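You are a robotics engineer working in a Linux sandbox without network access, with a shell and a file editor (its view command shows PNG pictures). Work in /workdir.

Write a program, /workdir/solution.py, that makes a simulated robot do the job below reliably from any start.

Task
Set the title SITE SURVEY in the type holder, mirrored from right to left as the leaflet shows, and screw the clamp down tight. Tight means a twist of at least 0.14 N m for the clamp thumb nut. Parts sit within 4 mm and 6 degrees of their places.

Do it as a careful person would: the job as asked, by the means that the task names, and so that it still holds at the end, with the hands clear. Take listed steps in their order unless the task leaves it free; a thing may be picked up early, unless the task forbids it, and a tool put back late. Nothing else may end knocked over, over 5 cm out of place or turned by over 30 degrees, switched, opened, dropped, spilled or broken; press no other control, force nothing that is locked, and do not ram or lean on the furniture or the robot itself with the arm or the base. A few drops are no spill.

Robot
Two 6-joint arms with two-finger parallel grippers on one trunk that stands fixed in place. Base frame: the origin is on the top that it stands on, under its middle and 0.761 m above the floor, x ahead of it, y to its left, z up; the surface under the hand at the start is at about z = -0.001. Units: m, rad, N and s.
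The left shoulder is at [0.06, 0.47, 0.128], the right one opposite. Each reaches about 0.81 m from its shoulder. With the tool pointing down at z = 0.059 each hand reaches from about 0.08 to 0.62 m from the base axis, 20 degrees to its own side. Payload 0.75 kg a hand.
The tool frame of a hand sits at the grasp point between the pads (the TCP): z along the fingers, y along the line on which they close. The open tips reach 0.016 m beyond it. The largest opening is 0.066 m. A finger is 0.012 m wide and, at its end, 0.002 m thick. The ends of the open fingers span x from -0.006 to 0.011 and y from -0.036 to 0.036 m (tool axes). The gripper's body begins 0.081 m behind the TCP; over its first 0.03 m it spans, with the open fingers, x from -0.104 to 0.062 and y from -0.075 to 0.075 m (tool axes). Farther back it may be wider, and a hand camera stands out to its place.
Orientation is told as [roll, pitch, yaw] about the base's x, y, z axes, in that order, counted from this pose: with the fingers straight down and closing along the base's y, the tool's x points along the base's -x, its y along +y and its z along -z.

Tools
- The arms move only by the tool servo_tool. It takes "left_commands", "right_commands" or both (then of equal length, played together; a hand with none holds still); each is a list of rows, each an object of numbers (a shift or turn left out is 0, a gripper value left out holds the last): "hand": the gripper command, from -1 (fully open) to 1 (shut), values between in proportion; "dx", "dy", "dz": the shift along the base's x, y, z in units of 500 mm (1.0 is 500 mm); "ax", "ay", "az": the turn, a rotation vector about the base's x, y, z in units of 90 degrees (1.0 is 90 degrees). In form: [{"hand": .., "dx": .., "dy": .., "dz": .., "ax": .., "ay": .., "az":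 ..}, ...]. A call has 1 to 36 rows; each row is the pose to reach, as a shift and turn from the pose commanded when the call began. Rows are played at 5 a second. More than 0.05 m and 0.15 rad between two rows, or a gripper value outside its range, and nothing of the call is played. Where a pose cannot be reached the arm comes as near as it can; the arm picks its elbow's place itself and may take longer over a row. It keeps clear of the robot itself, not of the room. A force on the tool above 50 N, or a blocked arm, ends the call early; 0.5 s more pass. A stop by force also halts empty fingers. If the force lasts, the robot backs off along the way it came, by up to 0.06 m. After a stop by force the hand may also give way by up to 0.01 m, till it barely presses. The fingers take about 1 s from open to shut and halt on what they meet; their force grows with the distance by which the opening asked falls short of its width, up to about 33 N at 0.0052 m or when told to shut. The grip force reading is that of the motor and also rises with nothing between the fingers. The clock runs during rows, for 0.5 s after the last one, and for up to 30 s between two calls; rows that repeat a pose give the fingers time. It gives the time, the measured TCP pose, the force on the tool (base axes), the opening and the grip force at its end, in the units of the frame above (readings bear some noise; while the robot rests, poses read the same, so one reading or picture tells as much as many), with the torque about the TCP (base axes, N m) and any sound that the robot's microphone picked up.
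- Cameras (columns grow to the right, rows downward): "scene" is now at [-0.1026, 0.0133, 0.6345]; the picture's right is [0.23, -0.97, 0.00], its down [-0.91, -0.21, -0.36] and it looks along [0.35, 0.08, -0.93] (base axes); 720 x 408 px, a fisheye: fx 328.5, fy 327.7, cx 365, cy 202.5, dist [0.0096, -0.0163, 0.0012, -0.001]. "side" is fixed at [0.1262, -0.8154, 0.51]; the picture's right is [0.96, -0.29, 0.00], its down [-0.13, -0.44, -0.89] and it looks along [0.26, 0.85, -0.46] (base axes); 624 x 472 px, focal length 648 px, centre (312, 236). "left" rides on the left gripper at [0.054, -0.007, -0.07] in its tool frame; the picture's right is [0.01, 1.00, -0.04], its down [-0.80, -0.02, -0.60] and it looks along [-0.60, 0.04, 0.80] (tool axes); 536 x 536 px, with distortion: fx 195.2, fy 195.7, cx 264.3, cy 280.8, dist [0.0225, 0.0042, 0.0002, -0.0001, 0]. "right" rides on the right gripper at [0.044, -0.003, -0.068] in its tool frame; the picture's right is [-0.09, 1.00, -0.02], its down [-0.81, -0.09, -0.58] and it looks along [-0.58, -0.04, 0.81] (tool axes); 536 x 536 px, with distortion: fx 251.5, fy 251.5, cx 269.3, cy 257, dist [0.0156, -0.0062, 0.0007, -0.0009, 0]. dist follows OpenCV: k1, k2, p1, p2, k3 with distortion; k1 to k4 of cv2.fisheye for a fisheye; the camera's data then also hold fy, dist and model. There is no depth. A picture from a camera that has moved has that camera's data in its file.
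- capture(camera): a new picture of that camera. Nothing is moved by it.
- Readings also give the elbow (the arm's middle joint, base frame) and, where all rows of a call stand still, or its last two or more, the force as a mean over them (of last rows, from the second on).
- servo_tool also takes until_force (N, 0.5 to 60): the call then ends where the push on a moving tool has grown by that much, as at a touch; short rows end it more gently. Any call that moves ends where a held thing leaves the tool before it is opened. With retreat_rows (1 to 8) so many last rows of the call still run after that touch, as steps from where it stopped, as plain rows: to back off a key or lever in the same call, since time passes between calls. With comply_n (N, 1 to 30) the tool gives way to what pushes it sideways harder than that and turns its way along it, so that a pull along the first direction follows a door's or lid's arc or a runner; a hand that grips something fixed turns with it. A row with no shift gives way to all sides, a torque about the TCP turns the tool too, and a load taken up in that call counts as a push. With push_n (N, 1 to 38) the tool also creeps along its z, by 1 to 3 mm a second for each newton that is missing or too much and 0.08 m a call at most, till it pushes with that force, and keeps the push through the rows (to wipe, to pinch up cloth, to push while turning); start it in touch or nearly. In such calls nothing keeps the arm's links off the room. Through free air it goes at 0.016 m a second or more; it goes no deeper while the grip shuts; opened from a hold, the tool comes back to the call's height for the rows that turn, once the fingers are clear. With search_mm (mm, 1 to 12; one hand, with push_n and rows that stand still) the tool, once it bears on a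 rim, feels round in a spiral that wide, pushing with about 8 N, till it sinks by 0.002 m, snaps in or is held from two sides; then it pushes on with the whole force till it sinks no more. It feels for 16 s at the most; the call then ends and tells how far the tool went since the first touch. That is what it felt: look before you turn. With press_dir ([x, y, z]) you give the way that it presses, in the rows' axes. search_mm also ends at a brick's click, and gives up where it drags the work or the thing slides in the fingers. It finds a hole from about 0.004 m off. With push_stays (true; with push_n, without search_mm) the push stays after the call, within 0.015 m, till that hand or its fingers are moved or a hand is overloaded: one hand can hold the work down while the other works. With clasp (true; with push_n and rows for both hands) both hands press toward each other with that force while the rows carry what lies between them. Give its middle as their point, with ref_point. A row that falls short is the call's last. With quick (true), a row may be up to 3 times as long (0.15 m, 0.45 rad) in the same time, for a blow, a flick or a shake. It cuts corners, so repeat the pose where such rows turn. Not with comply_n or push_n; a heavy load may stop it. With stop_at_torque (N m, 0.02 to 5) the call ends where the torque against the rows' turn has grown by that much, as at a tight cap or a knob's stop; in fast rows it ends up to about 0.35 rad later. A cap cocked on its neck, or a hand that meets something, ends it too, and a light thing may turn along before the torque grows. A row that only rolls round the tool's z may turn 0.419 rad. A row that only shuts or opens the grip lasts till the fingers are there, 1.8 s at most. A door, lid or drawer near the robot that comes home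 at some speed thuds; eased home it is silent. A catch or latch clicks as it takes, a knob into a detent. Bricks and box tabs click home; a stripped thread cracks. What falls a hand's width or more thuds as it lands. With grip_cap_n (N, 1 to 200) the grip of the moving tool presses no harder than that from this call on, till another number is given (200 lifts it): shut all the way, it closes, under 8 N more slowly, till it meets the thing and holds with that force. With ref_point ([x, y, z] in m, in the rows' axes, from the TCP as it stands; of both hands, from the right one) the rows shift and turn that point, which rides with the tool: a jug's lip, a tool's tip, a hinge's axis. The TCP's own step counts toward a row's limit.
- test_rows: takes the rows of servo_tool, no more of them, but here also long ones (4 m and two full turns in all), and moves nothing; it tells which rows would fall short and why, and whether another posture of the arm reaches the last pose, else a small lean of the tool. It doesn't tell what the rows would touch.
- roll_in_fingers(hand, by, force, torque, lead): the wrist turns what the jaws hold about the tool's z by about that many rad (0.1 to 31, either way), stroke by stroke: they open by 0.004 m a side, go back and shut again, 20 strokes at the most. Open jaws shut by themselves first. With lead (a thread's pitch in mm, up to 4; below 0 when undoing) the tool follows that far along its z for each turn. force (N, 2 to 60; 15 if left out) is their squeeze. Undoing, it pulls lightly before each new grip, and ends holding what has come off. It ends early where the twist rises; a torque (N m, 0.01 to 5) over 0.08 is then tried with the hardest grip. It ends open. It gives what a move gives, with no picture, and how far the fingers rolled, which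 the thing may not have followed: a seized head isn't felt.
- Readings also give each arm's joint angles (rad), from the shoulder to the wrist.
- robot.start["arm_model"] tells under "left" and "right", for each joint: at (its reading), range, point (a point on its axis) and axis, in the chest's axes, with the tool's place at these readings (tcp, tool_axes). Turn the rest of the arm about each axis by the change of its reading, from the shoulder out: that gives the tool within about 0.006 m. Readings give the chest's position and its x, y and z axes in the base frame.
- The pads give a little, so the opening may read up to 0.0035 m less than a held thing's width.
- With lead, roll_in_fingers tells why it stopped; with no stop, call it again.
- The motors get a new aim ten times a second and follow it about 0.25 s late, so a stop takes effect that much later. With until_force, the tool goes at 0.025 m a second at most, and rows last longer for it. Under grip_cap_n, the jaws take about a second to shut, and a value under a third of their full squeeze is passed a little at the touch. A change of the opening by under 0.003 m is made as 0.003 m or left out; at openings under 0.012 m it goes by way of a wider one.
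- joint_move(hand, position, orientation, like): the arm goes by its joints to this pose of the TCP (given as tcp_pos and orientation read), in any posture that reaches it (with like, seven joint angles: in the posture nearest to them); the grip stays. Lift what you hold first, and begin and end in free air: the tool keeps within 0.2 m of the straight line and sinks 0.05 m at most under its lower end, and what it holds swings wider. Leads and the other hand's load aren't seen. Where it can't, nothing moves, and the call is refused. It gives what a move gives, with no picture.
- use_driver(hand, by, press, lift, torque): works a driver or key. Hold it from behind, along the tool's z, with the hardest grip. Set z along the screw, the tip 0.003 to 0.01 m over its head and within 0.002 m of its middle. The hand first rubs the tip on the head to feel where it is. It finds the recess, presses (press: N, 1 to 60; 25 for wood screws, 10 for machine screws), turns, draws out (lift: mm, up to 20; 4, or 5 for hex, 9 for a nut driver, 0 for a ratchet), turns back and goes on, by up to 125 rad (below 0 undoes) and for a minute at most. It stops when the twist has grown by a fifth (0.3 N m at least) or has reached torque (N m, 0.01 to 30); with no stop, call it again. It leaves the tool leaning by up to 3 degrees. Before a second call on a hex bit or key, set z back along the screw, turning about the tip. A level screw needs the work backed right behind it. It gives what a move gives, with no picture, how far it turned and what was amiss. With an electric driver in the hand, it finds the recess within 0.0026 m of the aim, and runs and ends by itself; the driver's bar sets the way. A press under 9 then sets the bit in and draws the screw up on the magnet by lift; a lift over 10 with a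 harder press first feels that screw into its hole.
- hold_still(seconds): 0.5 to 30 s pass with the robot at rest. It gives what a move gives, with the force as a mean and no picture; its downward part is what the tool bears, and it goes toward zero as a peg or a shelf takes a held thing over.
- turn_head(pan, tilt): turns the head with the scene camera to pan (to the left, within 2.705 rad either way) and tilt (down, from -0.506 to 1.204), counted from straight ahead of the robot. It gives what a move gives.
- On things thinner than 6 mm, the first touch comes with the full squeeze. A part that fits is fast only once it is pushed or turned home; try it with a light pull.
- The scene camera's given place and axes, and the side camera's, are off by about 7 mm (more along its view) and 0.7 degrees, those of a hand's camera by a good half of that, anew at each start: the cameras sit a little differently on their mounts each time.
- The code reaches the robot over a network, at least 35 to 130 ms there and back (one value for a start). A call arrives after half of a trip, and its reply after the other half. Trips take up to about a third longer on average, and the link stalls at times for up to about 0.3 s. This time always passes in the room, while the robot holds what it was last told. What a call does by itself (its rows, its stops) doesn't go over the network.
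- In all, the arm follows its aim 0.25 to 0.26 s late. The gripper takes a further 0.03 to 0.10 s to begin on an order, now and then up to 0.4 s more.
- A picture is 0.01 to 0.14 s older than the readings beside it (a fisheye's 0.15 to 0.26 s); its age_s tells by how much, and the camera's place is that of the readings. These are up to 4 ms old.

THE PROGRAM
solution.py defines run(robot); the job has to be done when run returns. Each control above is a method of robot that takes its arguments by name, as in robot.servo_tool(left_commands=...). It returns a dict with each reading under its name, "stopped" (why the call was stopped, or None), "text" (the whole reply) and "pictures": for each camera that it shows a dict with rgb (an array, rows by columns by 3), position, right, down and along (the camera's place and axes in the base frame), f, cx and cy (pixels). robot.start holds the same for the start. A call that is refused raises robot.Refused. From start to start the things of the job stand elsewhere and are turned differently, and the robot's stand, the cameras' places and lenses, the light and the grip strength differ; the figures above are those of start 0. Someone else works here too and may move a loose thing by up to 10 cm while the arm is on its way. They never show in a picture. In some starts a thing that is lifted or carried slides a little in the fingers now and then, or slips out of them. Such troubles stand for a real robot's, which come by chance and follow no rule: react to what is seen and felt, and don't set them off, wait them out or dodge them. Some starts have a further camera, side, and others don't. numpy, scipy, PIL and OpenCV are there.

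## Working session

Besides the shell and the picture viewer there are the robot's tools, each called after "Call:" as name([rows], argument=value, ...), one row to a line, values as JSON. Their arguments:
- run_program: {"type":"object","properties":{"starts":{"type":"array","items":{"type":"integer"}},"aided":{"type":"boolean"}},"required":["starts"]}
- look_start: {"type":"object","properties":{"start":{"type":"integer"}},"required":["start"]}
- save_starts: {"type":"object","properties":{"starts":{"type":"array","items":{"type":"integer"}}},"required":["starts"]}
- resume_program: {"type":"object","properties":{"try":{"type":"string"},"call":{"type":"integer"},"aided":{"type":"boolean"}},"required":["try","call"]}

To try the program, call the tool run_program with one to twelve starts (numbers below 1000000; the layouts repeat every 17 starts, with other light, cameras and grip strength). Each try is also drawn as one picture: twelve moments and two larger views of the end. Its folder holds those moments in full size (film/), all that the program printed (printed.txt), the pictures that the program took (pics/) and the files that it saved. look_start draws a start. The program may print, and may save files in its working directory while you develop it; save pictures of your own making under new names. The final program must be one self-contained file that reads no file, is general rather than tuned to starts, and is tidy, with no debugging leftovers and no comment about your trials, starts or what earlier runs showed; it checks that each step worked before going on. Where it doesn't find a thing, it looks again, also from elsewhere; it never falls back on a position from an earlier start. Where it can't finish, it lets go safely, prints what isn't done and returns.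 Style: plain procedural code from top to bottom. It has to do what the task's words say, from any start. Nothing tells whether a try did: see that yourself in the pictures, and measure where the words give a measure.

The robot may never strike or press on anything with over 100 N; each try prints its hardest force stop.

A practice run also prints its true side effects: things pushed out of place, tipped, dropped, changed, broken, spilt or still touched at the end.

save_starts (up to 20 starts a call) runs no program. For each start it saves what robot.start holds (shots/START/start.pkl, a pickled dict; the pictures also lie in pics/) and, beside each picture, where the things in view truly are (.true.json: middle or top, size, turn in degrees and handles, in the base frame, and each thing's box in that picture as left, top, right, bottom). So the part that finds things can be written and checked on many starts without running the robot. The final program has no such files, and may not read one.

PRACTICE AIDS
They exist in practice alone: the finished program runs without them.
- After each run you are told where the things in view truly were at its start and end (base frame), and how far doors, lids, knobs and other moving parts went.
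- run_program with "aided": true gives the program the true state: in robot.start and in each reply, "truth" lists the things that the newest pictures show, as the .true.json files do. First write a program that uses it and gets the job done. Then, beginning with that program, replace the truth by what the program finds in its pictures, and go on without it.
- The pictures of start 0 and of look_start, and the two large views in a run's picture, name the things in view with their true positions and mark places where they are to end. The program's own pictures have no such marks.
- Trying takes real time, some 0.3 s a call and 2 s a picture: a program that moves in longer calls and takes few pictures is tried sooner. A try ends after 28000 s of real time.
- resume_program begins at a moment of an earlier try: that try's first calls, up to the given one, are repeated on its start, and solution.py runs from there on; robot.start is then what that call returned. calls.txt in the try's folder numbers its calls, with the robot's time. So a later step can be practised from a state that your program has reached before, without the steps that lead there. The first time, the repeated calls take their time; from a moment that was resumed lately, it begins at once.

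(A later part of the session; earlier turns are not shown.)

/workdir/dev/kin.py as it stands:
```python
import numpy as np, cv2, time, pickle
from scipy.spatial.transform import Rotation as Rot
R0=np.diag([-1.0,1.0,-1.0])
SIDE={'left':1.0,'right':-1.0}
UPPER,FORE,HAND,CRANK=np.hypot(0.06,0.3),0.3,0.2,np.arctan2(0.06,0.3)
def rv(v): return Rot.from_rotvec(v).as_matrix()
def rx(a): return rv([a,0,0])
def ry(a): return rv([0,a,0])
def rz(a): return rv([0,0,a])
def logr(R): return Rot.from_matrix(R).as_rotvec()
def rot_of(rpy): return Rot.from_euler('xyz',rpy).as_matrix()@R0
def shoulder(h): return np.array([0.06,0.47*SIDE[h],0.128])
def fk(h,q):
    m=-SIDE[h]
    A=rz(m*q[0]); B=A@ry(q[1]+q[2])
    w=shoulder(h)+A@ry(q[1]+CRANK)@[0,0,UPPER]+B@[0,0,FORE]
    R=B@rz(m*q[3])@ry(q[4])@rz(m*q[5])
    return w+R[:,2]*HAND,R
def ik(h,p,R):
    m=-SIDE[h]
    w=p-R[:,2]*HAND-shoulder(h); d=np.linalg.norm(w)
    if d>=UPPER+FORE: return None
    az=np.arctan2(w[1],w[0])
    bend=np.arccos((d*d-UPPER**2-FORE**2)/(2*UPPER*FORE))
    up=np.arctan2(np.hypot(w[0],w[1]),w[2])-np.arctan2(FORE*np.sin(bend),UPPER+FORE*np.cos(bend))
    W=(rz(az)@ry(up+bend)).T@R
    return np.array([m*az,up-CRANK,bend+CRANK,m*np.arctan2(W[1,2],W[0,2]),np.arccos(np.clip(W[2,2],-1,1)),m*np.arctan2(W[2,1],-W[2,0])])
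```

```bash
cd /workdir; cat > dev/base.py <<'E'
S={}
def init(robot):
    S['robot']=robot; S['last']=robot.start; S['cmd']={}; S['log']=[]; S['n']=0
    for h in ('left','right'):
        S['cmd'][h]=pose(h)
def pose(h,r=None):
    r=r or S['last']
    return np.array(r[h+'_tcp_pos'],float),rot_of(r[h+'_orientation'])
def reach(h,p,R):
    q=ik(h,np.array(p,float),R)
    return q is not None and q[2]>0.3 and abs(q[5])<3.0 and q[4]<2.15 and q[4]>0.1
def shift(h,d,w=(0,0,0),hand=None,step=0.03,astep=0.12,hold=0,**kw):
    d=np.array(d,float); w=np.array(w,float)
    n=max(1,int(np.ceil(max(np.linalg.norm(d)/step,np.linalg.norm(w)/astep))))
    done=0
    while done<n:
        m=min(n-done,36-hold); rows=[]
        for i in list(range(1,m+1))+[m]*hold:
            a=d*i/n/0.5; b=w*i/n/(np.pi/2)
            row=dict(dx=a[0],dy=a[1],dz=a[2],ax=b[0],ay=b[1],az=b[2])
            if hand is not None: row['hand']=hand
            rows.append({k:float(v) for k,v in row.items()})
        r=S['robot'].servo_tool(**{h+'_commands':rows},**kw)
        S['last']=r; done+=m
        p0,Rc=S['cmd'][h]
        S['cmd'][h]=(p0+d*m/n,rv(w*m/n)@Rc)
        S['log'].append(dict(h=h,r=r,cmd=S['cmd'][h]))
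        if r['stopped'] or 'out of reach' in r['text']:
            print('stopped',r['stopped'],[l for l in r['text'].split('\n') if 'reach' in l]); return r
    return r
def move(h,p,R,**kw):
    if not reach(h,p,R): print('unreachable',p); return None
    p0,Rc=S['cmd'][h]
    return shift(h,np.array(p)-p0,logr(R@Rc.T),**kw)
def snap(cam,name=''):
    r=S['robot'].capture(camera=cam)
    pickle.dump(dict(pic=r['pictures'][cam],h=cam,truth=r.get('truth'),last={k:v for k,v in S['last'].items() if k!='pictures'},cmd=S['cmd']),open('%03d_%s.pkl'%(S['n'],name),'wb'))
    S['n']+=1
    return r
def tool(yaw,lean=0.0,roll=0.0): return rz(yaw)@ry(-lean)@rx(roll)@R0
def view(h,p,R,name):
    if move(h,p,R,hold=2): snap(h,name)
E
cat dev/kin.py dev/base.py > solution.py; cat >> solution.py <<'E'
def run(robot):
    init(robot)
    h='left'
    move('right',[0.28,-0.3,0.22],tool(0))
    for y,z,x,l in [(0.2,0.16,0.58,0.45),(0.1,0.16,0.56,0.5),(0.2,0.09,0.54,0.45),(0.1,0.08,0.53,0.45),(0.03,0.07,0.51,0.55),(0.03,0.15,0.51,0.6)]:
        view(h,[x,y,z],tool(-0.25 if y>0.05 else -0.45,l),'leaf')
    view(h,[0.36,0.1,0.12],tool(0,0),'hold')
    view(h,[0.33,0.13,0.06],tool(0,0),'hold')
    view(h,[0.33,0.13,0.05],tool(0,0.5),'hold')
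    view(h,[0.33,0.05,0.05],tool(0,0.3),'hold')
    view(h,[0.33,0.13,0.06],tool(0,-0.5),'hold')
    view(h,[0.33,0.16,0.055],tool(-1.57,0.0),'hold')
    view(h,[0.33,0.17,0.05],tool(-1.57,0.6),'hold')
    view(h,[0.33,0.17,0.06],tool(-1.57,-0.5),'hold')
    view(h,[0.255,0.15,0.06],tool(-1.57,-0.5),'bar')
    view(h,[0.255,0.16,0.045],tool(-1.57,0.6),'bar')
    view(h,[0.24,0.1,0.04],tool(0,0.6),'bar')
    view(h,[0.25,0.09,0.06],tool(0,-0.5),'bar')
    view(h,[0.25,0.09,0.05],tool(1.57,0),'bar')
    view(h,[0.33,0.1,0.06],tool(1.57,0),'hold')
    view(h,[0.33,0.15,0.06],tool(2.8,0),'hold')
    view(h,[0.25,0.12,0.05],tool(2.8,0.3),'bar')
    view(h,[0.331,0.238,0.05],tool(1.57,0),'V')
    view(h,[0.331,0.238,0.04],tool(0.8,0.4),'V')
    view(h,[0.331,0.238,0.04],tool(-0.8,0.4),'V')
    view(h,[0.449,0.232,0.04],tool(0,0.0),'sp')
    view(h,[0.374,0.392,0.045],tool(0,0.0),'nut')
    view(h,[0.374,0.392,0.03],tool(1.0,0.7),'nut')
    view(h,[0.374,0.392,0.05],tool(0,-0.5),'nut')
    view(h,[0.36,0.3,0.08],tool(0,0),'open')
    for g in (-0.5,0,0.4,0.7,1.0):
        shift(h,[0,0,0],hand=g,hold=3); snap(h,'g'); print(g,S['last']['left_finger_gap'])
    shift(h,[0,0,0],hand=-1,hold=3)
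    move(h,[0.35,0.1,0.08],tool(-1.57,0.2))
    rng=np.random.default_rng(0)
    for ax in range(3):
        for sg in [1]*10+[-1]*16+[1]*6:
            d=np.zeros(3); d[ax]=sg*0.0015
            shift(h,d)
    for ax in range(3):
        for sg in [1]*4+[-1]*8+[1]*4:
            d=np.zeros(3); d[ax]=sg*0.01
            shift(h,[0,0,0],d)
    for i in range(4): shift(h,[0,0,0],hold=10)
    pickle.dump(S['log'],open('log.pkl','wb'))
E
```

```text
(no output)
```

Call:
run_program(starts=[1], aided=true)

```text
start 1: the program ran to its end; ended at 230 s after 221 calls; force stops 0; side effects: none; picture: runs/004_start1/film.png
truly, at the start (base frame, m): brass s letter middle [0.301, -0.046, 0.01], turned -5.0 degrees; brass i letter middle [0.327, 0.42, 0.01], turned -29.0 degrees; brass t letter middle [0.146, 0.308, 0.004], turned -34.0 degrees; brass e letter middle [0.212, -0.058, 0.01], turned -82.0 degrees; word spacer middle [0.449, 0.232, 0.008], turned 152.0 degrees; brass s letter middle [0.322, -0.221, 0.01], turned -95.0 degrees; brass u letter middle [0.213, 0.199, 0.01], turned -127.0 degrees; brass r letter middle [0.159, 0.137, 0.004], turned -77.0 degrees; brass v letter middle [0.331, 0.238, 0.01], turned -131.0 degrees; brass e letter middle [0.196, -0.003, 0.01], turned 159.0 degrees; brass y letter middle [0.195, 0.283, 0.01], turned -61.0 degrees; type clamp bar middle [0.246, 0.085, 0.008], turned 82.0 degrees; clamp thumb nut middle [0.374, 0.392, 0.008], turned -17.0 degrees; clamp thumb nut middle [0.416, -0.183, 0.008], turned 91.0 degrees; type holder middle [0.385, 0.093, 0.013], turned -89.0 degrees; type job board middle [0.339, 0.092, -0.001], turned -89.0 degrees
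truly, at the end (base frame, m): brass s letter middle [0.301, -0.046, 0.01], turned -5.0 degrees; brass i letter middle [0.327, 0.42, 0.01], turned -29.0 degrees; brass t letter middle [0.146, 0.308, 0.004], turned -34.0 degrees; brass e letter middle [0.212, -0.058, 0.01], turned -82.0 degrees; word spacer middle [0.449, 0.232, 0.008], turned 152.0 degrees; brass s letter middle [0.322, -0.221, 0.01], turned -95.0 degrees; brass u letter middle [0.213, 0.199, 0.01], turned -127.0 degrees; brass r letter middle [0.159, 0.137, 0.004], turned -77.0 degrees; brass v letter middle [0.331, 0.238, 0.01], turned -131.0 degrees; brass e letter middle [0.196, -0.003, 0.01], turned 159.0 degrees; brass y letter middle [0.195, 0.283, 0.01], turned -61.0 degrees; type clamp bar middle [0.246, 0.085, 0.008], turned 82.0 degrees; clamp thumb nut middle [0.374, 0.392, 0.008], turned -17.0 degrees; clamp thumb nut middle [0.416, -0.183, 0.008], turned 91.0 degrees; type holder middle [0.385, 0.093, 0.013], turned -89.0 degrees; type job board middle [0.339, 0.092, -0.001], turned -89.0 degrees
truly, parts that move: appendix page stack edge turns from 0 (shut) to 40 (open) degrees: 0 at the start, 0 to 0 on the way, 0 at the end; appendix page stack middle turns from 0 (shut) to 40 (open) degrees: -0 at the start, -0 to -0 on the way, -0 at the end
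stopped None ['left hand out of reach, approached as far as the arm can: row 6 (row 6: joint 6 at its end (1 is at the shoulder); short by 0.003 m and 0.087 rad)']
stopped None ['left hand out of reach, approached as far as the arm can: row 2 (row 2: joint 6 at its end (1 is at the shoulder); short by 0.022 m and 0.07 rad)']
-0.5 0.05
0 0.0329
0.4 0.02
0.7 0.0101
1.0 0.0
```

```bash
cd /workdir; ls runs; cat > dev/mont.py <<'E'
import sys,glob,pickle,numpy as np,cv2
def mont(ims,cols=3,path='/workdir/pics/m.png'):
    h=max(i.shape[0] for i in ims); w=max(i.shape[1] for i in ims)
    W=np.zeros((h*((len(ims)+cols-1)//cols),w*cols,3),np.uint8)
    for k,i in enumerate(ims):
        if i.ndim==2: i=np.dstack([i]*3)
        W[k//cols*h:k//cols*h+i.shape[0],k%cols*w:k%cols*w+i.shape[1]]=i
    cv2.imwrite(path,W[...,::-1])
def load(run,n):
    return pickle.load(open(glob.glob(f'/workdir/runs/{int(run):03d}_*/{int(n):03d}_*.pkl')[0],'rb'))
if __name__=='__main__':
    mont([load(sys.argv[1],n)['pic']['rgb'][::-1,::-1] for n in sys.argv[2:]])
E
```

```text
002_start0
004_start1
```

```bash
cd /workdir/dev; python3 mont.py 4 0 1 2 3 4 5; ls ../runs/004_start1/*.pkl | xargs -n1 basename | tr '\n' ' '
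```

```text
000_leaf.pkl 001_leaf.pkl 002_leaf.pkl 003_leaf.pkl 004_leaf.pkl 005_leaf.pkl 006_hold.pkl 007_hold.pkl 008_hold.pkl 009_hold.pkl 010_hold.pkl 011_hold.pkl 012_hold.pkl 013_hold.pkl 014_bar.pkl 015_bar.pkl 016_bar.pkl 017_bar.pkl 018_bar.pkl 019_hold.pkl 020_hold.pkl 021_bar.pkl 022_V.pkl 023_V.pkl 024_V.pkl 025_sp.pkl 026_nut.pkl 027_nut.pkl 028_nut.pkl 029_open.pkl 030_g.pkl 031_g.pkl 032_g.pkl 033_g.pkl 034_g.pkl log.pkl 
```

View /workdir/pics/m.png

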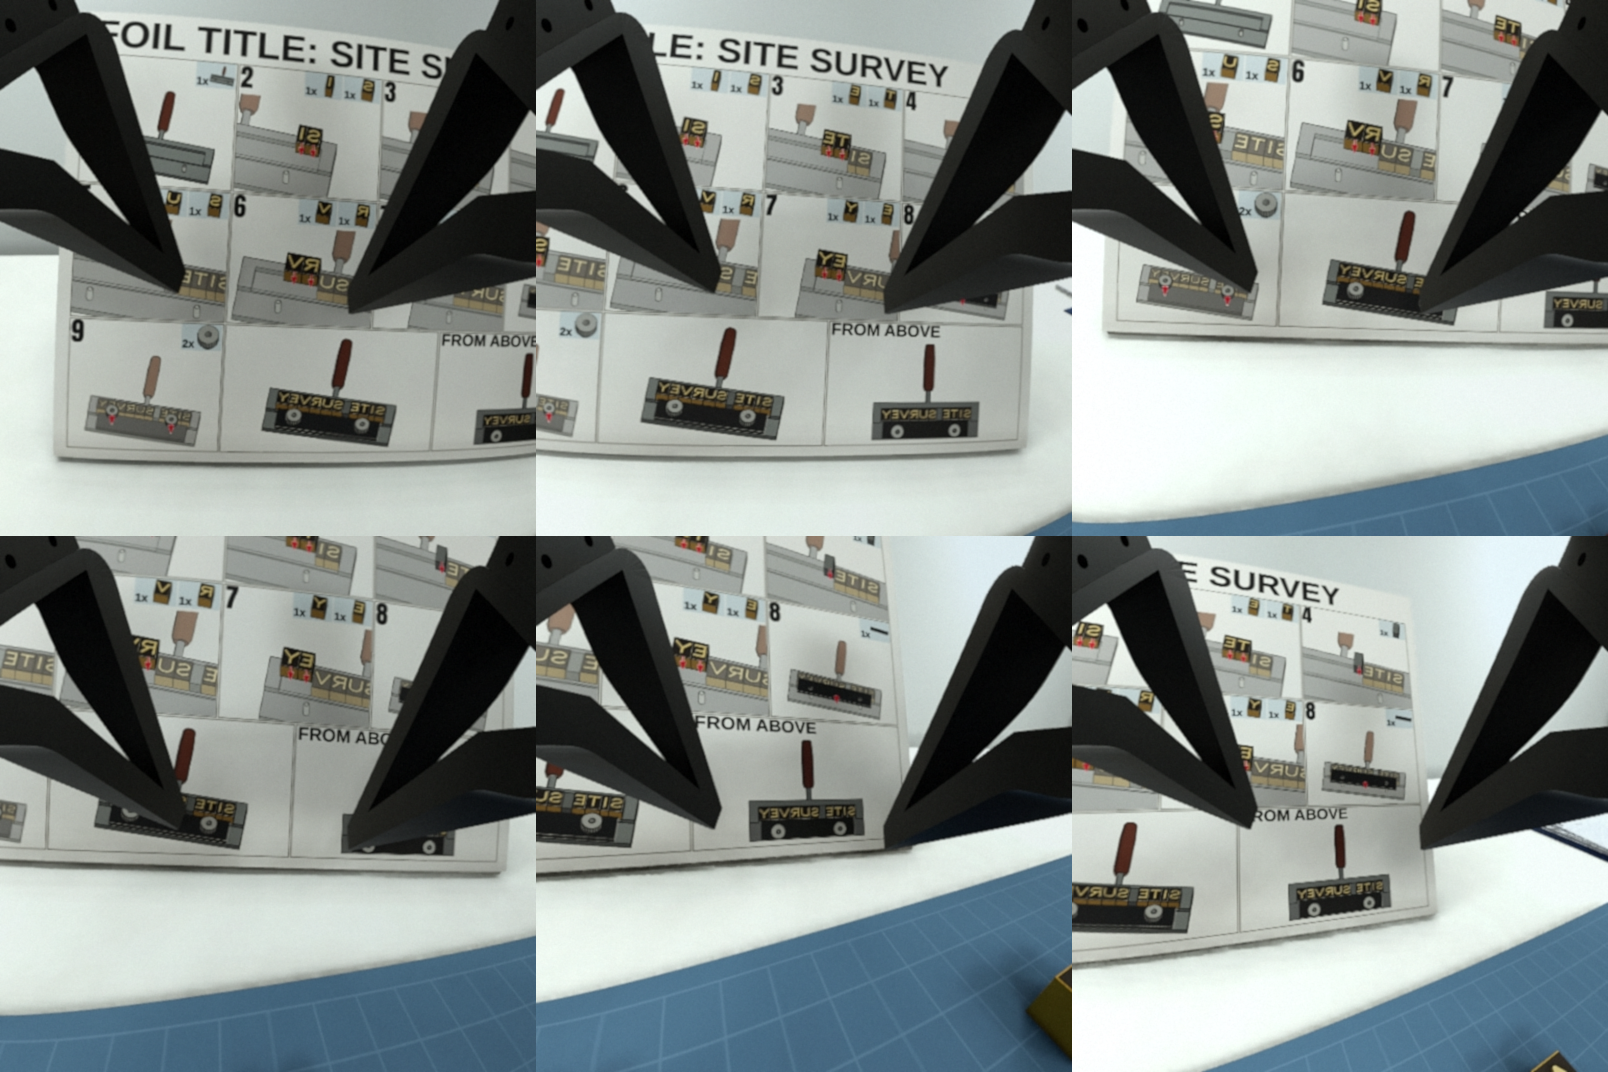

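```bash
cd /workdir/dev; python3 mont.py 4 7 8 10 12 14 15 16 20 21
```

```text
(no output)
```

View /workdir/pics/m.png

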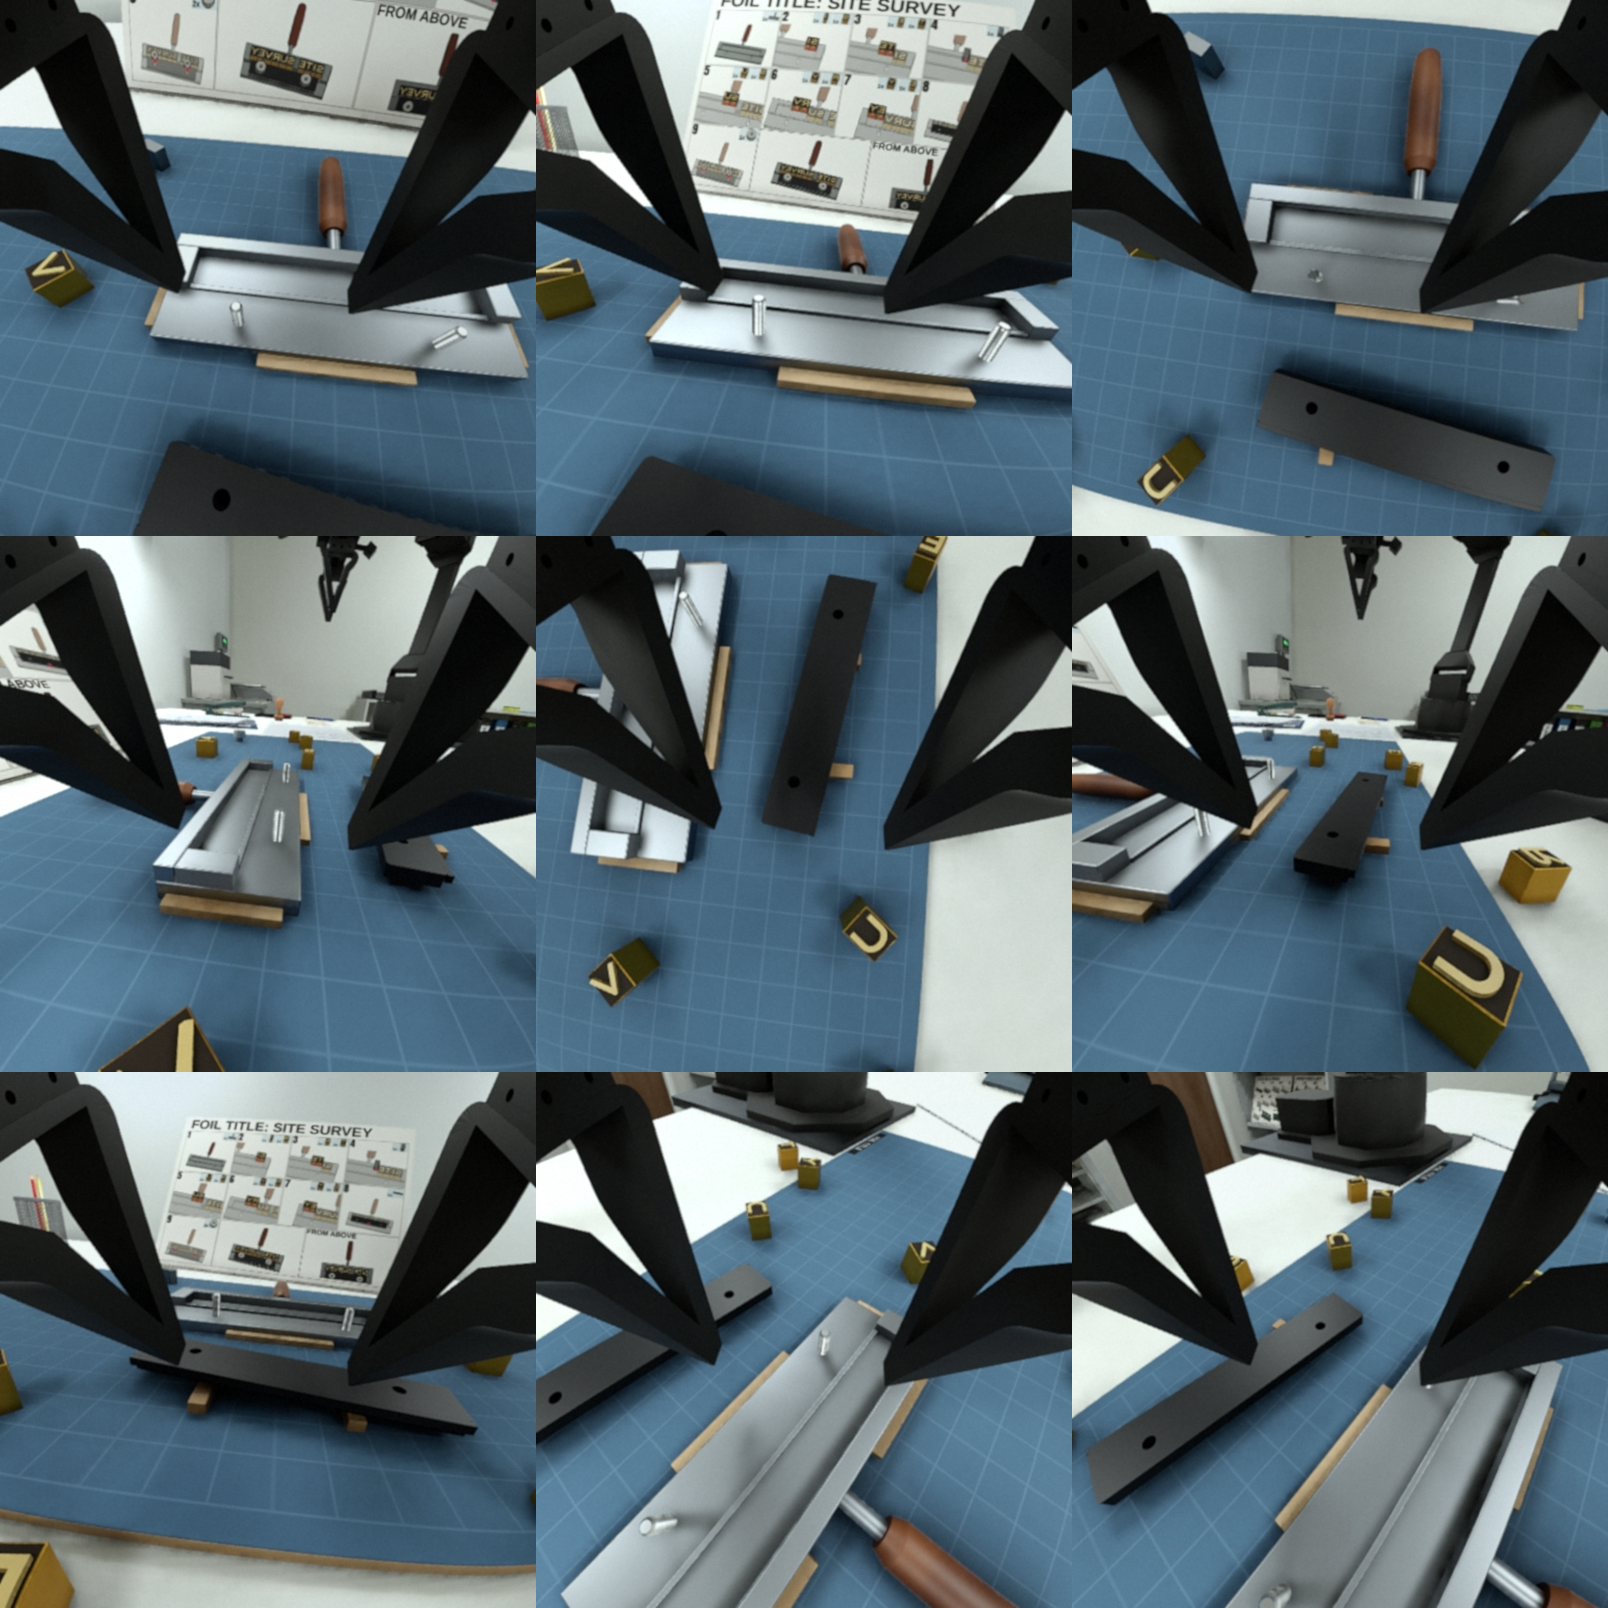

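```bash
cd /workdir/dev; cat > vis.py <<'E'
from kin import *
def intr(pic):
    K=np.array([[pic['f'],0,pic['cx']],[0,pic.get('fy',pic['f']),pic['cy']],[0,0,1.0]])
    return K,np.array(pic.get('dist',np.zeros(5)),float)
def rays(pic,uv):
    K,D=intr(pic)
    xy=cv2.undistortPoints(np.asarray(uv,float).reshape(-1,1,2),K,D).reshape(-1,2)
    return np.c_[xy,np.ones(len(xy))]
def to_pixels(pic,P):
    K,D=intr(pic)
    z=np.maximum(P[...,2],1e-4); x=P[...,0]/z; y=P[...,1]/z; r2=np.minimum(x*x+y*y,4.5)
    g=1+r2*(D[0]+r2*(D[1]+r2*D[4]))
    u=x*g+2*D[2]*x*y+D[3]*(r2+2*x*x); v=y*g+D[2]*(r2+2*y*y)+2*D[3]*x*y
    return np.stack([K[0,0]*u+K[0,2],K[1,1]*v+K[1,2]],-1)
def cam_of(pic):
    R=np.array([pic['right'],pic['down'],pic['along']],float).T
    return np.array(pic['position'],float),Rot.from_matrix(R).as_matrix()
def mat_mask(rgb):
    f=cv2.GaussianBlur(rgb.astype(np.float32),(0,0),1.5)
    return ((f[...,2]-f[...,0])>0.2*(f[...,2]+25))&(f[...,2]>40)
def grid_points(pic):
    rgb=pic['rgb']
    m=cv2.erode(mat_mask(rgb).astype(np.uint8),np.ones((11,11),np.uint8),borderValue=0)>0
    g=np.log(cv2.GaussianBlur(rgb.astype(np.float32)@np.float32([.4,.4,.2]),(0,0),1.6)+15)
    gx,gy=cv2.Sobel(g,-1,1,0)/8,cv2.Sobel(g,-1,0,1)/8
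    xx,yy,xy=cv2.Sobel(g,-1,2,0)/4,cv2.Sobel(g,-1,0,2)/4,cv2.Sobel(g,-1,1,1)/4
    a=0.5*np.arctan2(-2*xy,yy-xx)
    lam=-(xx+yy)/2+np.hypot((xx-yy)/2,xy)
    wt=np.maximum(lam,0)**2*m
    a=0.5*np.arctan2(cv2.GaussianBlur(wt*np.sin(2*a),(0,0),3),cv2.GaussianBlur(wt*np.cos(2*a),(0,0),3))
    nx,ny=np.cos(a),np.sin(a)
    lam=-(xx*nx*nx+2*xy*nx*ny+yy*ny*ny)
    t=(gx*nx+gy*ny)/np.maximum(lam,1e-6)
    if m.sum()<500: return np.zeros((0,2)),np.zeros((0,2))
    ok=m&(np.abs(t)<0.55)&(lam>max(0.004,np.percentile(lam[m],85)))
    v,u=np.nonzero(ok)
    return np.c_[u+t[ok]*nx[ok],v+t[ok]*ny[ok]],np.c_[-ny[ok],nx[ok]]
def grid_pose(pic,c,R,pitch):
    uv,d=grid_points(pic)
    if len(uv)<200: return None
    r=rays(pic,uv); n=np.cross(r,rays(pic,uv+d)); n/=np.linalg.norm(n,axis=1)[:,None]
    r1=r/np.linalg.norm(r,axis=1)[:,None]
    idx=np.arange(len(r))
    for s in (0.25,0.2,0.15,0.1,0.07,0.05,0.05,0.04,0.04):
        N=n@R.T; W=r1@R.T
        sn=np.sqrt(1-W[:,:2]**2)+1e-3
        k=np.argmin(np.abs(N[:,:2])/sn,1)
        e=N[idx,k]/sn[idx,k]; J=np.cross(N,np.eye(3)[k])/sn[idx,k][:,None]
        w=1/(1+(e/s)**2)**2
        R=rv(-np.linalg.solve(J.T@(J*w[:,None])+1e-3*np.eye(3),J.T@(w*e)))@R
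    good=(np.abs(e)<0.15)&(W[:,2]<-0.3)
    r,k=r[good],k[good]; idx=np.arange(len(r))
    W=r@R.T; t=-W[idx,k]/W[:,2]; wt=1/(1+t*t)
    hs=c[2]*np.exp(np.linspace(-0.2,0.2,101))
    E=np.exp(2j*np.pi*np.outer(hs,t)/pitch)*wt
    A,B=E[:,k==0].sum(1),E[:,k==1].sum(1)
    b=np.argmax(np.abs(A)+np.abs(B))
    ph=-np.angle([A[b],B[b]])/(2*np.pi)*pitch
    c=np.r_[ph+np.round((c[:2]-ph)/pitch)*pitch,hs[b]]
    for s in (4,3,2,1.5,1,1,0.7,0.7):
        W=r@R.T; t=-W[idx,k]/W[:,2]
        x=c[k]+c[2]*t; e=x-np.round(x/pitch)*pitch
        G=np.zeros((len(r),3)); G[idx,k]=-c[2]/W[:,2]; G[:,2]=-c[2]*t/W[:,2]
        px=pic['f']/np.linalg.norm((G@R)[:,:2],axis=1)
        J=np.c_[np.eye(2)[k],t,np.cross(W,G)]*px[:,None]; e=e*px
        w=1/(1+(e/s)**2)**2
        H=J.T@(J*w[:,None])
        st=-np.linalg.solve(H+1e-3*np.eye(6),J.T@(w*e))
        c=c+st[:3]; R=rv(st[3:])@R
    inl=np.abs(e)<1
    return c,R,inl.sum(),inl.mean(),np.sqrt(np.mean(e[inl]**2)),np.sqrt(np.diag(np.linalg.inv(H+1e-3*np.eye(6))))
E
cat > t2.py <<'E'
from vis import *
from mont import *
np.set_printoptions(precision=2,suppress=True,linewidth=200)
for pitch in (0.019,):
  for n in range(6,35):
    d=load(4,n); pic=d['pic']; c,R=cam_of(pic)
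    t=time.time()
    o=grid_pose(pic,c+[0,0,0.001],R,pitch)
    print(n,c,(o[0]-c)*1000,np.degrees(logr(o[1]@R.T)),o[2],round(o[3],2),round(o[4],2),o[5]*1000,round(time.time()-t,2))
E
python3 t2.py
```

```text
6 [0.31 0.1  0.18] [ 8.07  0.27 10.42] [-2.   -1.31 -1.37] 442 0.11 0.59 [0.32 0.24 0.12 0.86 1.59 0.45] 0.06
7 [0.28 0.13 0.12] [ 5.78 -2.17  6.1 ] [ 0.03 -1.47 -1.67] 272 0.07 0.57 [0.17 0.23 0.12 1.25 1.14 0.59] 0.04
8 [0.25 0.13 0.08] [-0.95 -2.62  5.77] [-1.04 -0.53 -2.22] 121 0.05 0.56 [0.16 0.29 0.16 1.91 1.78 1.35] 0.03
9 [0.26 0.05 0.1 ] [-1.54 -3.73 13.28] [-0.69 -0.56 -1.76] 244 0.08 0.58 [0.14 0.2  0.17 1.24 1.22 0.82] 0.03
10 [0.32 0.13 0.14] [9.01 2.53 4.28] [-1.3  -2.12 -0.62] 527 0.08 0.58 [0.14 0.14 0.06 0.66 0.66 0.36] 0.06
11 [0.33 0.21 0.12] [ 1.01 -8.22  8.61] [-1.6  -2.07 -1.34] 443 0.08 0.58 [0.17 0.09 0.09 0.53 0.92 0.52] 0.04
12 [0.33 0.25 0.07] [2.01 0.24 7.66] [ 0.79 -2.98  0.6 ] 260 0.07 0.57 [0.14 0.12 0.15 1.59 0.8  0.88] 0.03
13 [0.33 0.19 0.14] [-0.76  8.32  4.5 ] [-2.17 -1.35 -1.95] 563 0.07 0.59 [0.14 0.13 0.06 0.58 0.71 0.37] 0.05
14 [0.26 0.16 0.14] [-3.47  9.14  3.22] [-2.46 -1.14 -1.87] 427 0.07 0.58 [0.16 0.18 0.09 0.81 0.95 0.47] 0.04
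15 [0.25 0.24 0.07] [1.62 1.98 5.83] [ 0.21 -3.12  0.16] 124 0.05 0.59 [0.39 0.15 0.28 2.27 3.01 2.  ] 0.03
16 [0.16 0.11 0.07] [-5.77  2.86  6.42] [-1.84  0.92 -2.72] 169 0.07 0.58 [0.17 0.17 0.21 0.88 2.28 1.27] 0.02
17 [0.23 0.09 0.14] [6.6  3.74 5.44] [-1.86 -2.04 -0.32] 261 0.08 0.57 [0.19 0.22 0.13 1.05 1.   0.59] 0.03
18 [0.25 0.05 0.11] [-8.66  6.7   9.74] [-1.83 -0.84 -1.32] 303 0.1 0.58 [0.27 0.15 0.19 0.93 1.92 0.83] 0.03
19 [0.33 0.05 0.12] [-2.89  6.69 10.59] [-1.91 -0.12 -1.32] 421 0.11 0.57 [0.21 0.11 0.11 0.55 1.06 0.51] 0.03
20 [0.36 0.08 0.12] [-3.68  6.06  7.91] [-0.14 -0.98 -1.01] 302 0.09 0.58 [0.25 0.15 0.12 0.81 1.31 0.73] 0.03
21 [0.33 0.07 0.11] [-4.3   8.31  7.81] [-1.09 -0.94 -1.22] 221 0.08 0.57 [0.27 0.17 0.13 0.9  1.67 0.77] 0.02
22 [0.35 0.2  0.12] [-5.63  8.49  9.17] [-1.24 -3.74 -0.19] 529 0.08 0.57 [0.18 0.13 0.09 0.71 1.06 0.48] 0.05
23 [0.32 0.22 0.1 ] [8.5  3.01 6.46] [-1.57 -1.44 -2.14] 331 0.08 0.58 [0.21 0.17 0.16 1.11 1.66 0.82] 0.04
24 [0.36 0.29 0.1 ] [ 1.7  -5.83  8.6 ] [-1.08 -3.16 -1.15] 299 0.06 0.58 [0.21 0.17 0.12 1.4  1.46 0.75] 0.04
25 [0.46 0.25 0.11] [-9.52 -8.99  4.78] [-2.89 -2.43 -0.3 ] 196 0.05 0.59 [0.35 0.18 0.14 1.13 2.72 0.86] 0.03
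26 [0.39 0.41 0.12] [-7.6  -3.96  4.96] [-1.79 -2.56 -0.45] 355 0.07 0.58 [0.21 0.17 0.14 1.25 1.34 0.65] 0.04
27 [0.36 0.35 0.08] [-5.67  4.1   2.05] [-0.88 -0.98 -2.54] 196 0.05 0.59 [0.17 0.19 0.16 1.8  1.87 1.03] 0.03
28 [0.43 0.41 0.13] [-4.77 -3.96  2.26] [-0.89 -2.    0.02] 607 0.1 0.57 [0.14 0.15 0.13 0.83 0.74 0.53] 0.04
29 [0.38 0.32 0.15] [ 8.54 -6.11  6.39] [-2.2  -2.75 -0.29] 541 0.08 0.58 [0.21 0.2  0.09 1.03 1.1  0.5 ] 0.05
30 [0.38 0.32 0.15] [-8.9  -5.21  7.03] [-2.42 -2.33 -0.23] 464 0.07 0.57 [0.22 0.21 0.09 1.08 1.21 0.53] 0.05
31 [0.38 0.32 0.15] [ 8.95 -5.57  7.75] [-2.32 -2.71 -0.1 ] 442 0.07 0.58 [0.27 0.26 0.09 1.42 1.51 0.54] 0.05
32 [0.38 0.32 0.15] [-8.41 -6.64  8.47] [-2.08 -2.24 -0.23] 431 0.07 0.58 [0.3  0.29 0.09 1.61 1.71 0.54] 0.04
33 [0.38 0.32 0.15] [-8.25 -5.59  7.75] [-2.36 -2.2  -0.19] 421 0.07 0.58 [0.3  0.28 0.09 1.49 1.72 0.53] 0.05
34 [0.38 0.32 0.15] [ 8.96 -5.03  7.87] [-2.5  -2.83 -0.22] 451 0.07 0.58 [0.25 0.15 0.09 0.73 1.36 0.53] 0.05
```

```bash
cd /workdir/dev; cat >> vis.py <<'E'
def ortho(pic,c,R,x0,x1,y0,y1,z,res,interp=cv2.INTER_CUBIC):
    X,Y=np.meshgrid(np.arange(x1,x0,-res),np.arange(y1,y0,-res),indexing='ij')
    P=(np.stack([X,Y,np.full_like(X,z)],-1)-c)@R
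    uv=to_pixels(pic,P).astype(np.float32)
    return cv2.remap(pic['rgb'],uv[...,0],uv[...,1],interp)
E
cat > t3.py <<'E'
from vis import *
from mont import *
ims=[]
for n in (14,28):
    d=load(4,n); pic=d['pic']; c,R=cam_of(pic)
    uv,dd=grid_points(pic); im=pic['rgb'].copy()
    im[np.round(uv[:,1]).astype(int),np.round(uv[:,0]).astype(int)]=(255,0,0)
    ims+=[im,ortho(pic,c,R,c[0]-.134,c[0]+.134,c[1]-.134,c[1]+.134,0,0.0005)]
mont(ims,2)
E
python3 t3.py
```

```text
(no output)
```

View /workdir/pics/m.png

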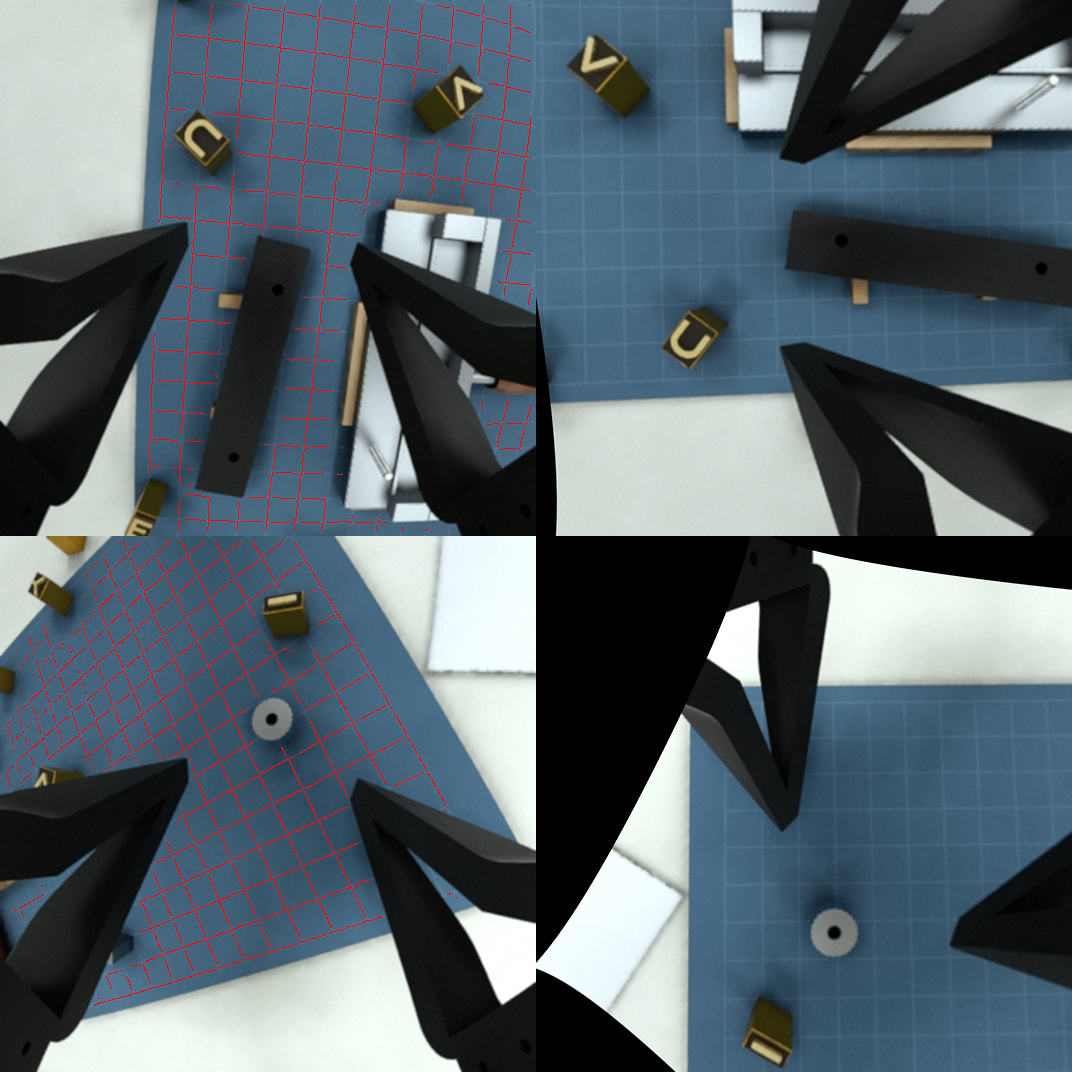

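```bash
cd /workdir/dev; sed -i 's/r,k=r\[good\],k\[good\]/r,k=r[good],1-k[good]/' vis.py; cat > t2.py <<'E'
from vis import *
from mont import *
np.set_printoptions(precision=2,suppress=True,linewidth=200)
M=rz(np.radians(1.2)); o0=np.array([0.339,0.092,-0.001])
for pitch in (0.0188,):
  for n in range(6,35):
    d=load(4,n); pic=d['pic']; c,R=cam_of(pic); c=M.T@(c-o0); R=M.T@R
    t=time.time()
    o=grid_pose(pic,c,R,pitch)
    print(n,c,(o[0]-c)*1000,np.degrees(logr(o[1]@R.T)),o[2],round(o[3],2),round(o[4],2),o[5]*1000,round(time.time()-t,2))
E
python3 t2.py
```

```text
6 [-0.03  0.01  0.18] [-6.21  7.25  7.13] [-2.35 -1.83  0.14] 4084 0.97 0.31 [0.1  0.06 0.03 0.26 0.52 0.11] 0.04
7 [-0.06  0.04  0.12] [-6.86  8.21  6.19] [-2.36 -1.81  0.09] 3471 0.93 0.32 [0.05 0.05 0.02 0.3  0.34 0.13] 0.03
8 [-0.08  0.04  0.08] [4.37 6.39 6.51] [-2.53 -0.16 -1.4 ] 2014 0.91 0.32 [0.06 0.06 0.04 0.39 0.69 0.26] 0.03
9 [-0.08 -0.04  0.1 ] [7.72 5.77 6.94] [-2.69 -0.87 -0.74] 3119 0.96 0.35 [0.06 0.05 0.04 0.35 0.58 0.18] 0.03
10 [-0.02  0.04  0.14] [-3.85  8.92  2.7 ] [-1.75 -2.18  1.12] 6847 0.98 0.29 [0.03 0.03 0.01 0.14 0.15 0.09] 0.05
11 [-0.01  0.12  0.12] [ 5.49 -2.74  5.85] [-2.   -1.73  0.21] 5090 0.97 0.31 [0.04 0.03 0.02 0.25 0.23 0.11] 0.04
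12 [-0.01  0.16  0.07] [7.25 6.22 6.06] [ 0.39 -2.25  1.62] 3544 0.98 0.31 [0.03 0.03 0.03 0.42 0.22 0.21] 0.03
13 [-0.01  0.09  0.14] [ 4.74 -5.2   2.25] [-2.3  -1.05 -0.4 ] 7559 0.99 0.28 [0.03 0.03 0.01 0.14 0.16 0.09] 0.05
14 [-0.08  0.07  0.14] [ 2.91 -6.15  2.2 ] [-2.46 -0.71 -0.23] 5847 0.98 0.29 [0.04 0.04 0.02 0.18 0.22 0.11] 0.04
15 [-0.08  0.15  0.07] [5.81 6.05 5.73] [ 0.13 -2.37  1.66] 2156 0.92 0.31 [0.06 0.05 0.04 0.63 0.49 0.34] 0.03
16 [-0.18  0.02  0.07] [0.54 6.29 5.66] [-2.21  1.08 -1.57] 2252 0.96 0.38 [0.05 0.05 0.06 0.32 0.76 0.32] 0.02
17 [-0.11  0.    0.14] [-5.29  7.6   3.43] [-2.02 -1.88  1.25] 3230 0.97 0.34 [0.05 0.05 0.03 0.23 0.26 0.16] 0.03
18 [-0.09 -0.04  0.11] [-1.71 -5.92  9.41] [-2.47 -1.43  0.15] 2958 0.98 0.33 [0.1  0.05 0.04 0.39 0.75 0.16] 0.03
19 [-0.01 -0.04  0.12] [-0.06 -5.13  9.51] [-2.31 -1.91  0.11] 3728 0.95 0.37 [0.06 0.04 0.02 0.24 0.31 0.12] 0.03
20 [ 0.02 -0.01  0.12] [-1.02 -1.13  9.65] [-1.99 -1.99  0.07] 3351 0.97 0.35 [0.06 0.05 0.02 0.28 0.34 0.15] 0.03
21 [-0.01 -0.02  0.11] [ 0.25 -1.54  8.37] [-2.01 -2.04  0.25] 2586 0.95 0.34 [0.07 0.05 0.02 0.32 0.42 0.16] 0.03
22 [0.01 0.11 0.12] [ 0.5  -3.42  8.17] [-1.5  -2.69  0.52] 6181 0.98 0.28 [0.04 0.03 0.02 0.19 0.26 0.11] 0.05
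23 [-0.02  0.12  0.1 ] [-6.54  8.74  5.03] [-2.3  -1.77 -0.6 ] 4287 0.98 0.29 [0.05 0.04 0.04 0.3  0.45 0.17] 0.04
24 [0.02 0.2  0.1 ] [ 5.72 -0.21  6.32] [-1.52 -2.17  0.23] 4700 0.99 0.28 [0.04 0.04 0.02 0.38 0.26 0.13] 0.04
25 [0.13 0.16 0.11] [-6.6  -5.24  4.94] [-1.31 -2.31  0.41] 4004 0.99 0.28 [0.09 0.06 0.03 0.4  0.72 0.14] 0.03
26 [0.06 0.32 0.12] [-7.73 -1.3   5.05] [-0.66 -2.62  0.25] 5326 0.98 0.28 [0.05 0.04 0.03 0.32 0.32 0.14] 0.04
27 [0.03 0.25 0.08] [-5.96  9.74  2.64] [-2.24 -1.24 -1.35] 3472 0.95 0.37 [0.04 0.04 0.03 0.37 0.43 0.21] 0.03
28 [0.1  0.32 0.13] [-5.85 -1.16  3.05] [-0.45 -2.59  0.54] 6180 0.98 0.28 [0.04 0.04 0.03 0.26 0.21 0.14] 0.04
29 [0.05 0.23 0.15] [-7.93 -4.19  5.27] [-1.2  -2.43  0.36] 6536 0.99 0.26 [0.06 0.05 0.02 0.27 0.31 0.11] 0.05
30 [0.05 0.23 0.15] [-7.78 -4.05  5.52] [-1.18 -2.43  0.38] 6210 0.99 0.26 [0.06 0.05 0.02 0.3  0.35 0.12] 0.05
31 [0.04 0.23 0.15] [-8.01 -4.03  5.43] [-1.19 -2.45  0.36] 5943 0.99 0.26 [0.07 0.06 0.02 0.34 0.4  0.12] 0.04
32 [0.04 0.23 0.15] [-7.96 -4.23  5.5 ] [-1.2  -2.43  0.34] 5781 0.99 0.26 [0.07 0.07 0.02 0.37 0.43 0.12] 0.04
33 [0.04 0.23 0.15] [-7.88 -4.27  5.46] [-1.17 -2.42  0.34] 5820 0.99 0.26 [0.07 0.07 0.02 0.38 0.43 0.12] 0.04
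34 [0.04 0.23 0.15] [-7.74 -4.09  5.47] [-1.17 -2.41  0.35] 5983 0.99 0.25 [0.07 0.06 0.02 0.34 0.41 0.11] 0.04
```

```bash
cd /workdir/dev; cat > t4.py <<'E'
from vis import *
from mont import *
from scipy.optimize import least_squares
np.set_printoptions(precision=2,suppress=True,linewidth=200)
M=rz(np.radians(1.2)); o0=np.array([0.339,0.092,-0.001]); pitch=0.0188
h='left'; O=[]
for n in range(6,31):
    d=load(4,n); pic=d['pic']; c,R=cam_of(pic)
    p,T=np.array(d['last'][h+'_tcp_pos']),rot_of(d['last'][h+'_orientation'])
    o=grid_pose(pic,M.T@(c-o0),M.T@R,pitch)
    O.append(dict(n=n,c=c,R=R,mc=T.T@(c-p),mR=T.T@R,gc=o[0],gR=o[1]))
mc=np.median([o['mc'] for o in O],0); mR=Rot.from_matrix([o['mR'] for o in O]).mean().as_matrix()
print(mc*1000,np.std([o['mc'] for o in O],0)*1000)
for o in O:
    T=o['R']@mR.T; o['q']=ik(h,o['c']-T@mc,T); o['T']=T
def pred(x,o):
    q=o['q']; a=np.array([np.cos(q[0]),-np.sin(q[0]),0])
    l3=o['T'][:,2]@a; l2=np.sin(q[1]+q[2]); l1=np.sin(q[1]+CRANK)
    dq=x[5:11].copy(); dq[1]+=x[17]*l1+x[18]*l2+x[22]*l3; dq[2]+=x[19]*l2+x[20]*l3; dq[4]+=x[21]*l3
    p,T=fk(h,q+dq)
    c=p+T@(mc+x[11:14]); R=T@rv(x[14:17])@mR
    Mm=M@rz(x[3])
    return Mm.T@(c-o0-x[:3])/(1+x[4]),Mm.T@R
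sig=np.r_[[.02]*3,.05,.03,[.04]*6,[.004]*3,[.007]*3,[.02]*6]
def res(x,use):
    r=[x/sig]
    for o in O:
        c,R=pred(x,o); e=o['gc']-c; e[:2]-=np.round(e[:2]/pitch)*pitch; o['abs']=c+e
        if o['n'] not in use: e[:2]=0
        r+=[e/0.001,logr(o['gR']@R.T)/0.005]
    return np.concatenate(r)
x=np.zeros(len(sig)); use=[]
for o in O:
    use.append(o['n']); x=least_squares(res,x,args=(use,),x_scale=sig).x
print(x[:5]*1000,np.degrees(x[5:11]),x[11:14]*1000,np.degrees(x[14:17]),np.degrees(x[17:]))
r=res(x,use)[len(x):].reshape(-1,6)
for o,e in zip(O,r): print(o['n'],e[:3],np.degrees(e[3:]*0.005))
pickle.dump({o['n']:(o['abs']*0.02/pitch,o['gR']) for o in O},open('poses4.pkl','wb'))
E
python3 t4.py
```

```text
[ 48.14  -0.65 -66.59] [0.21 0.18 0.14]
[ 11.59 -17.68  -0.29  -1.22 -14.64] [-0.17  0.06  0.13 -0.14 -2.89  0.01] [-0.54 -6.63 -5.74] [0.23 0.01 0.06] [ 0.12 -0.15 -0.01  0.19 -0.16 -0.12]
6 [-0.05 -0.28  0.15] [ 0.   -0.02 -0.01]
7 [0.04 0.23 0.02] [ 0.01 -0.03 -0.02]
8 [-0.14 -0.33 -0.23] [ 0.06 -0.07  0.  ]
9 [-0.35  0.07 -0.24] [ 0.02 -0.01  0.04]
10 [ 0.06  0.06 -0.16] [-0.04 -0.01  0.03]
11 [-0.07  0.22  0.16] [ 0.01 -0.02  0.04]
12 [ 0.1  -0.17  0.28] [ 0.07 -0.02 -0.01]
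13 [-0.08  0.09 -0.29] [-0.02  0.05  0.01]
14 [-0.04  0.12  0.07] [0.02 0.07 0.01]
15 [-0.32  0.22 -0.12] [-0.04 -0.11  0.01]
16 [ 0.27 -0.07  0.05] [0.04 0.12 0.01]
17 [0.18 0.3  0.09] [-0.05  0.05  0.03]
18 [ 0.18  0.1  -0.12] [0.02 0.08 0.06]
19 [-0.13 -0.01 -0.05] [-0.04 -0.03  0.02]
20 [-0.43 -0.24 -0.08] [ 0.08 -0.04 -0.04]
21 [ 0.21 -0.18  0.01] [ 0.04 -0.09 -0.07]
22 [ 0.08  0.35 -0.12] [-0.04 -0.04  0.  ]
23 [ 0.03 -0.03 -0.18] [ 0.02 -0.08  0.  ]
24 [-0.09  0.1   0.23] [-0.01 -0.    0.  ]
25 [ 0.04 -0.15  0.4 ] [0.02 0.04 0.02]
26 [0.08 0.11 0.15] [-0.02 -0.03 -0.  ]
27 [ 0.21 -0.33 -0.2 ] [-0.    0.04  0.02]
28 [-0.    0.02  0.02] [-0.01 -0.04  0.02]
29 [ 0.03 -0.14 -0.06] [-0.    0.01  0.  ]
30 [0.19 0.01 0.19] [0.02 0.01 0.02]
```

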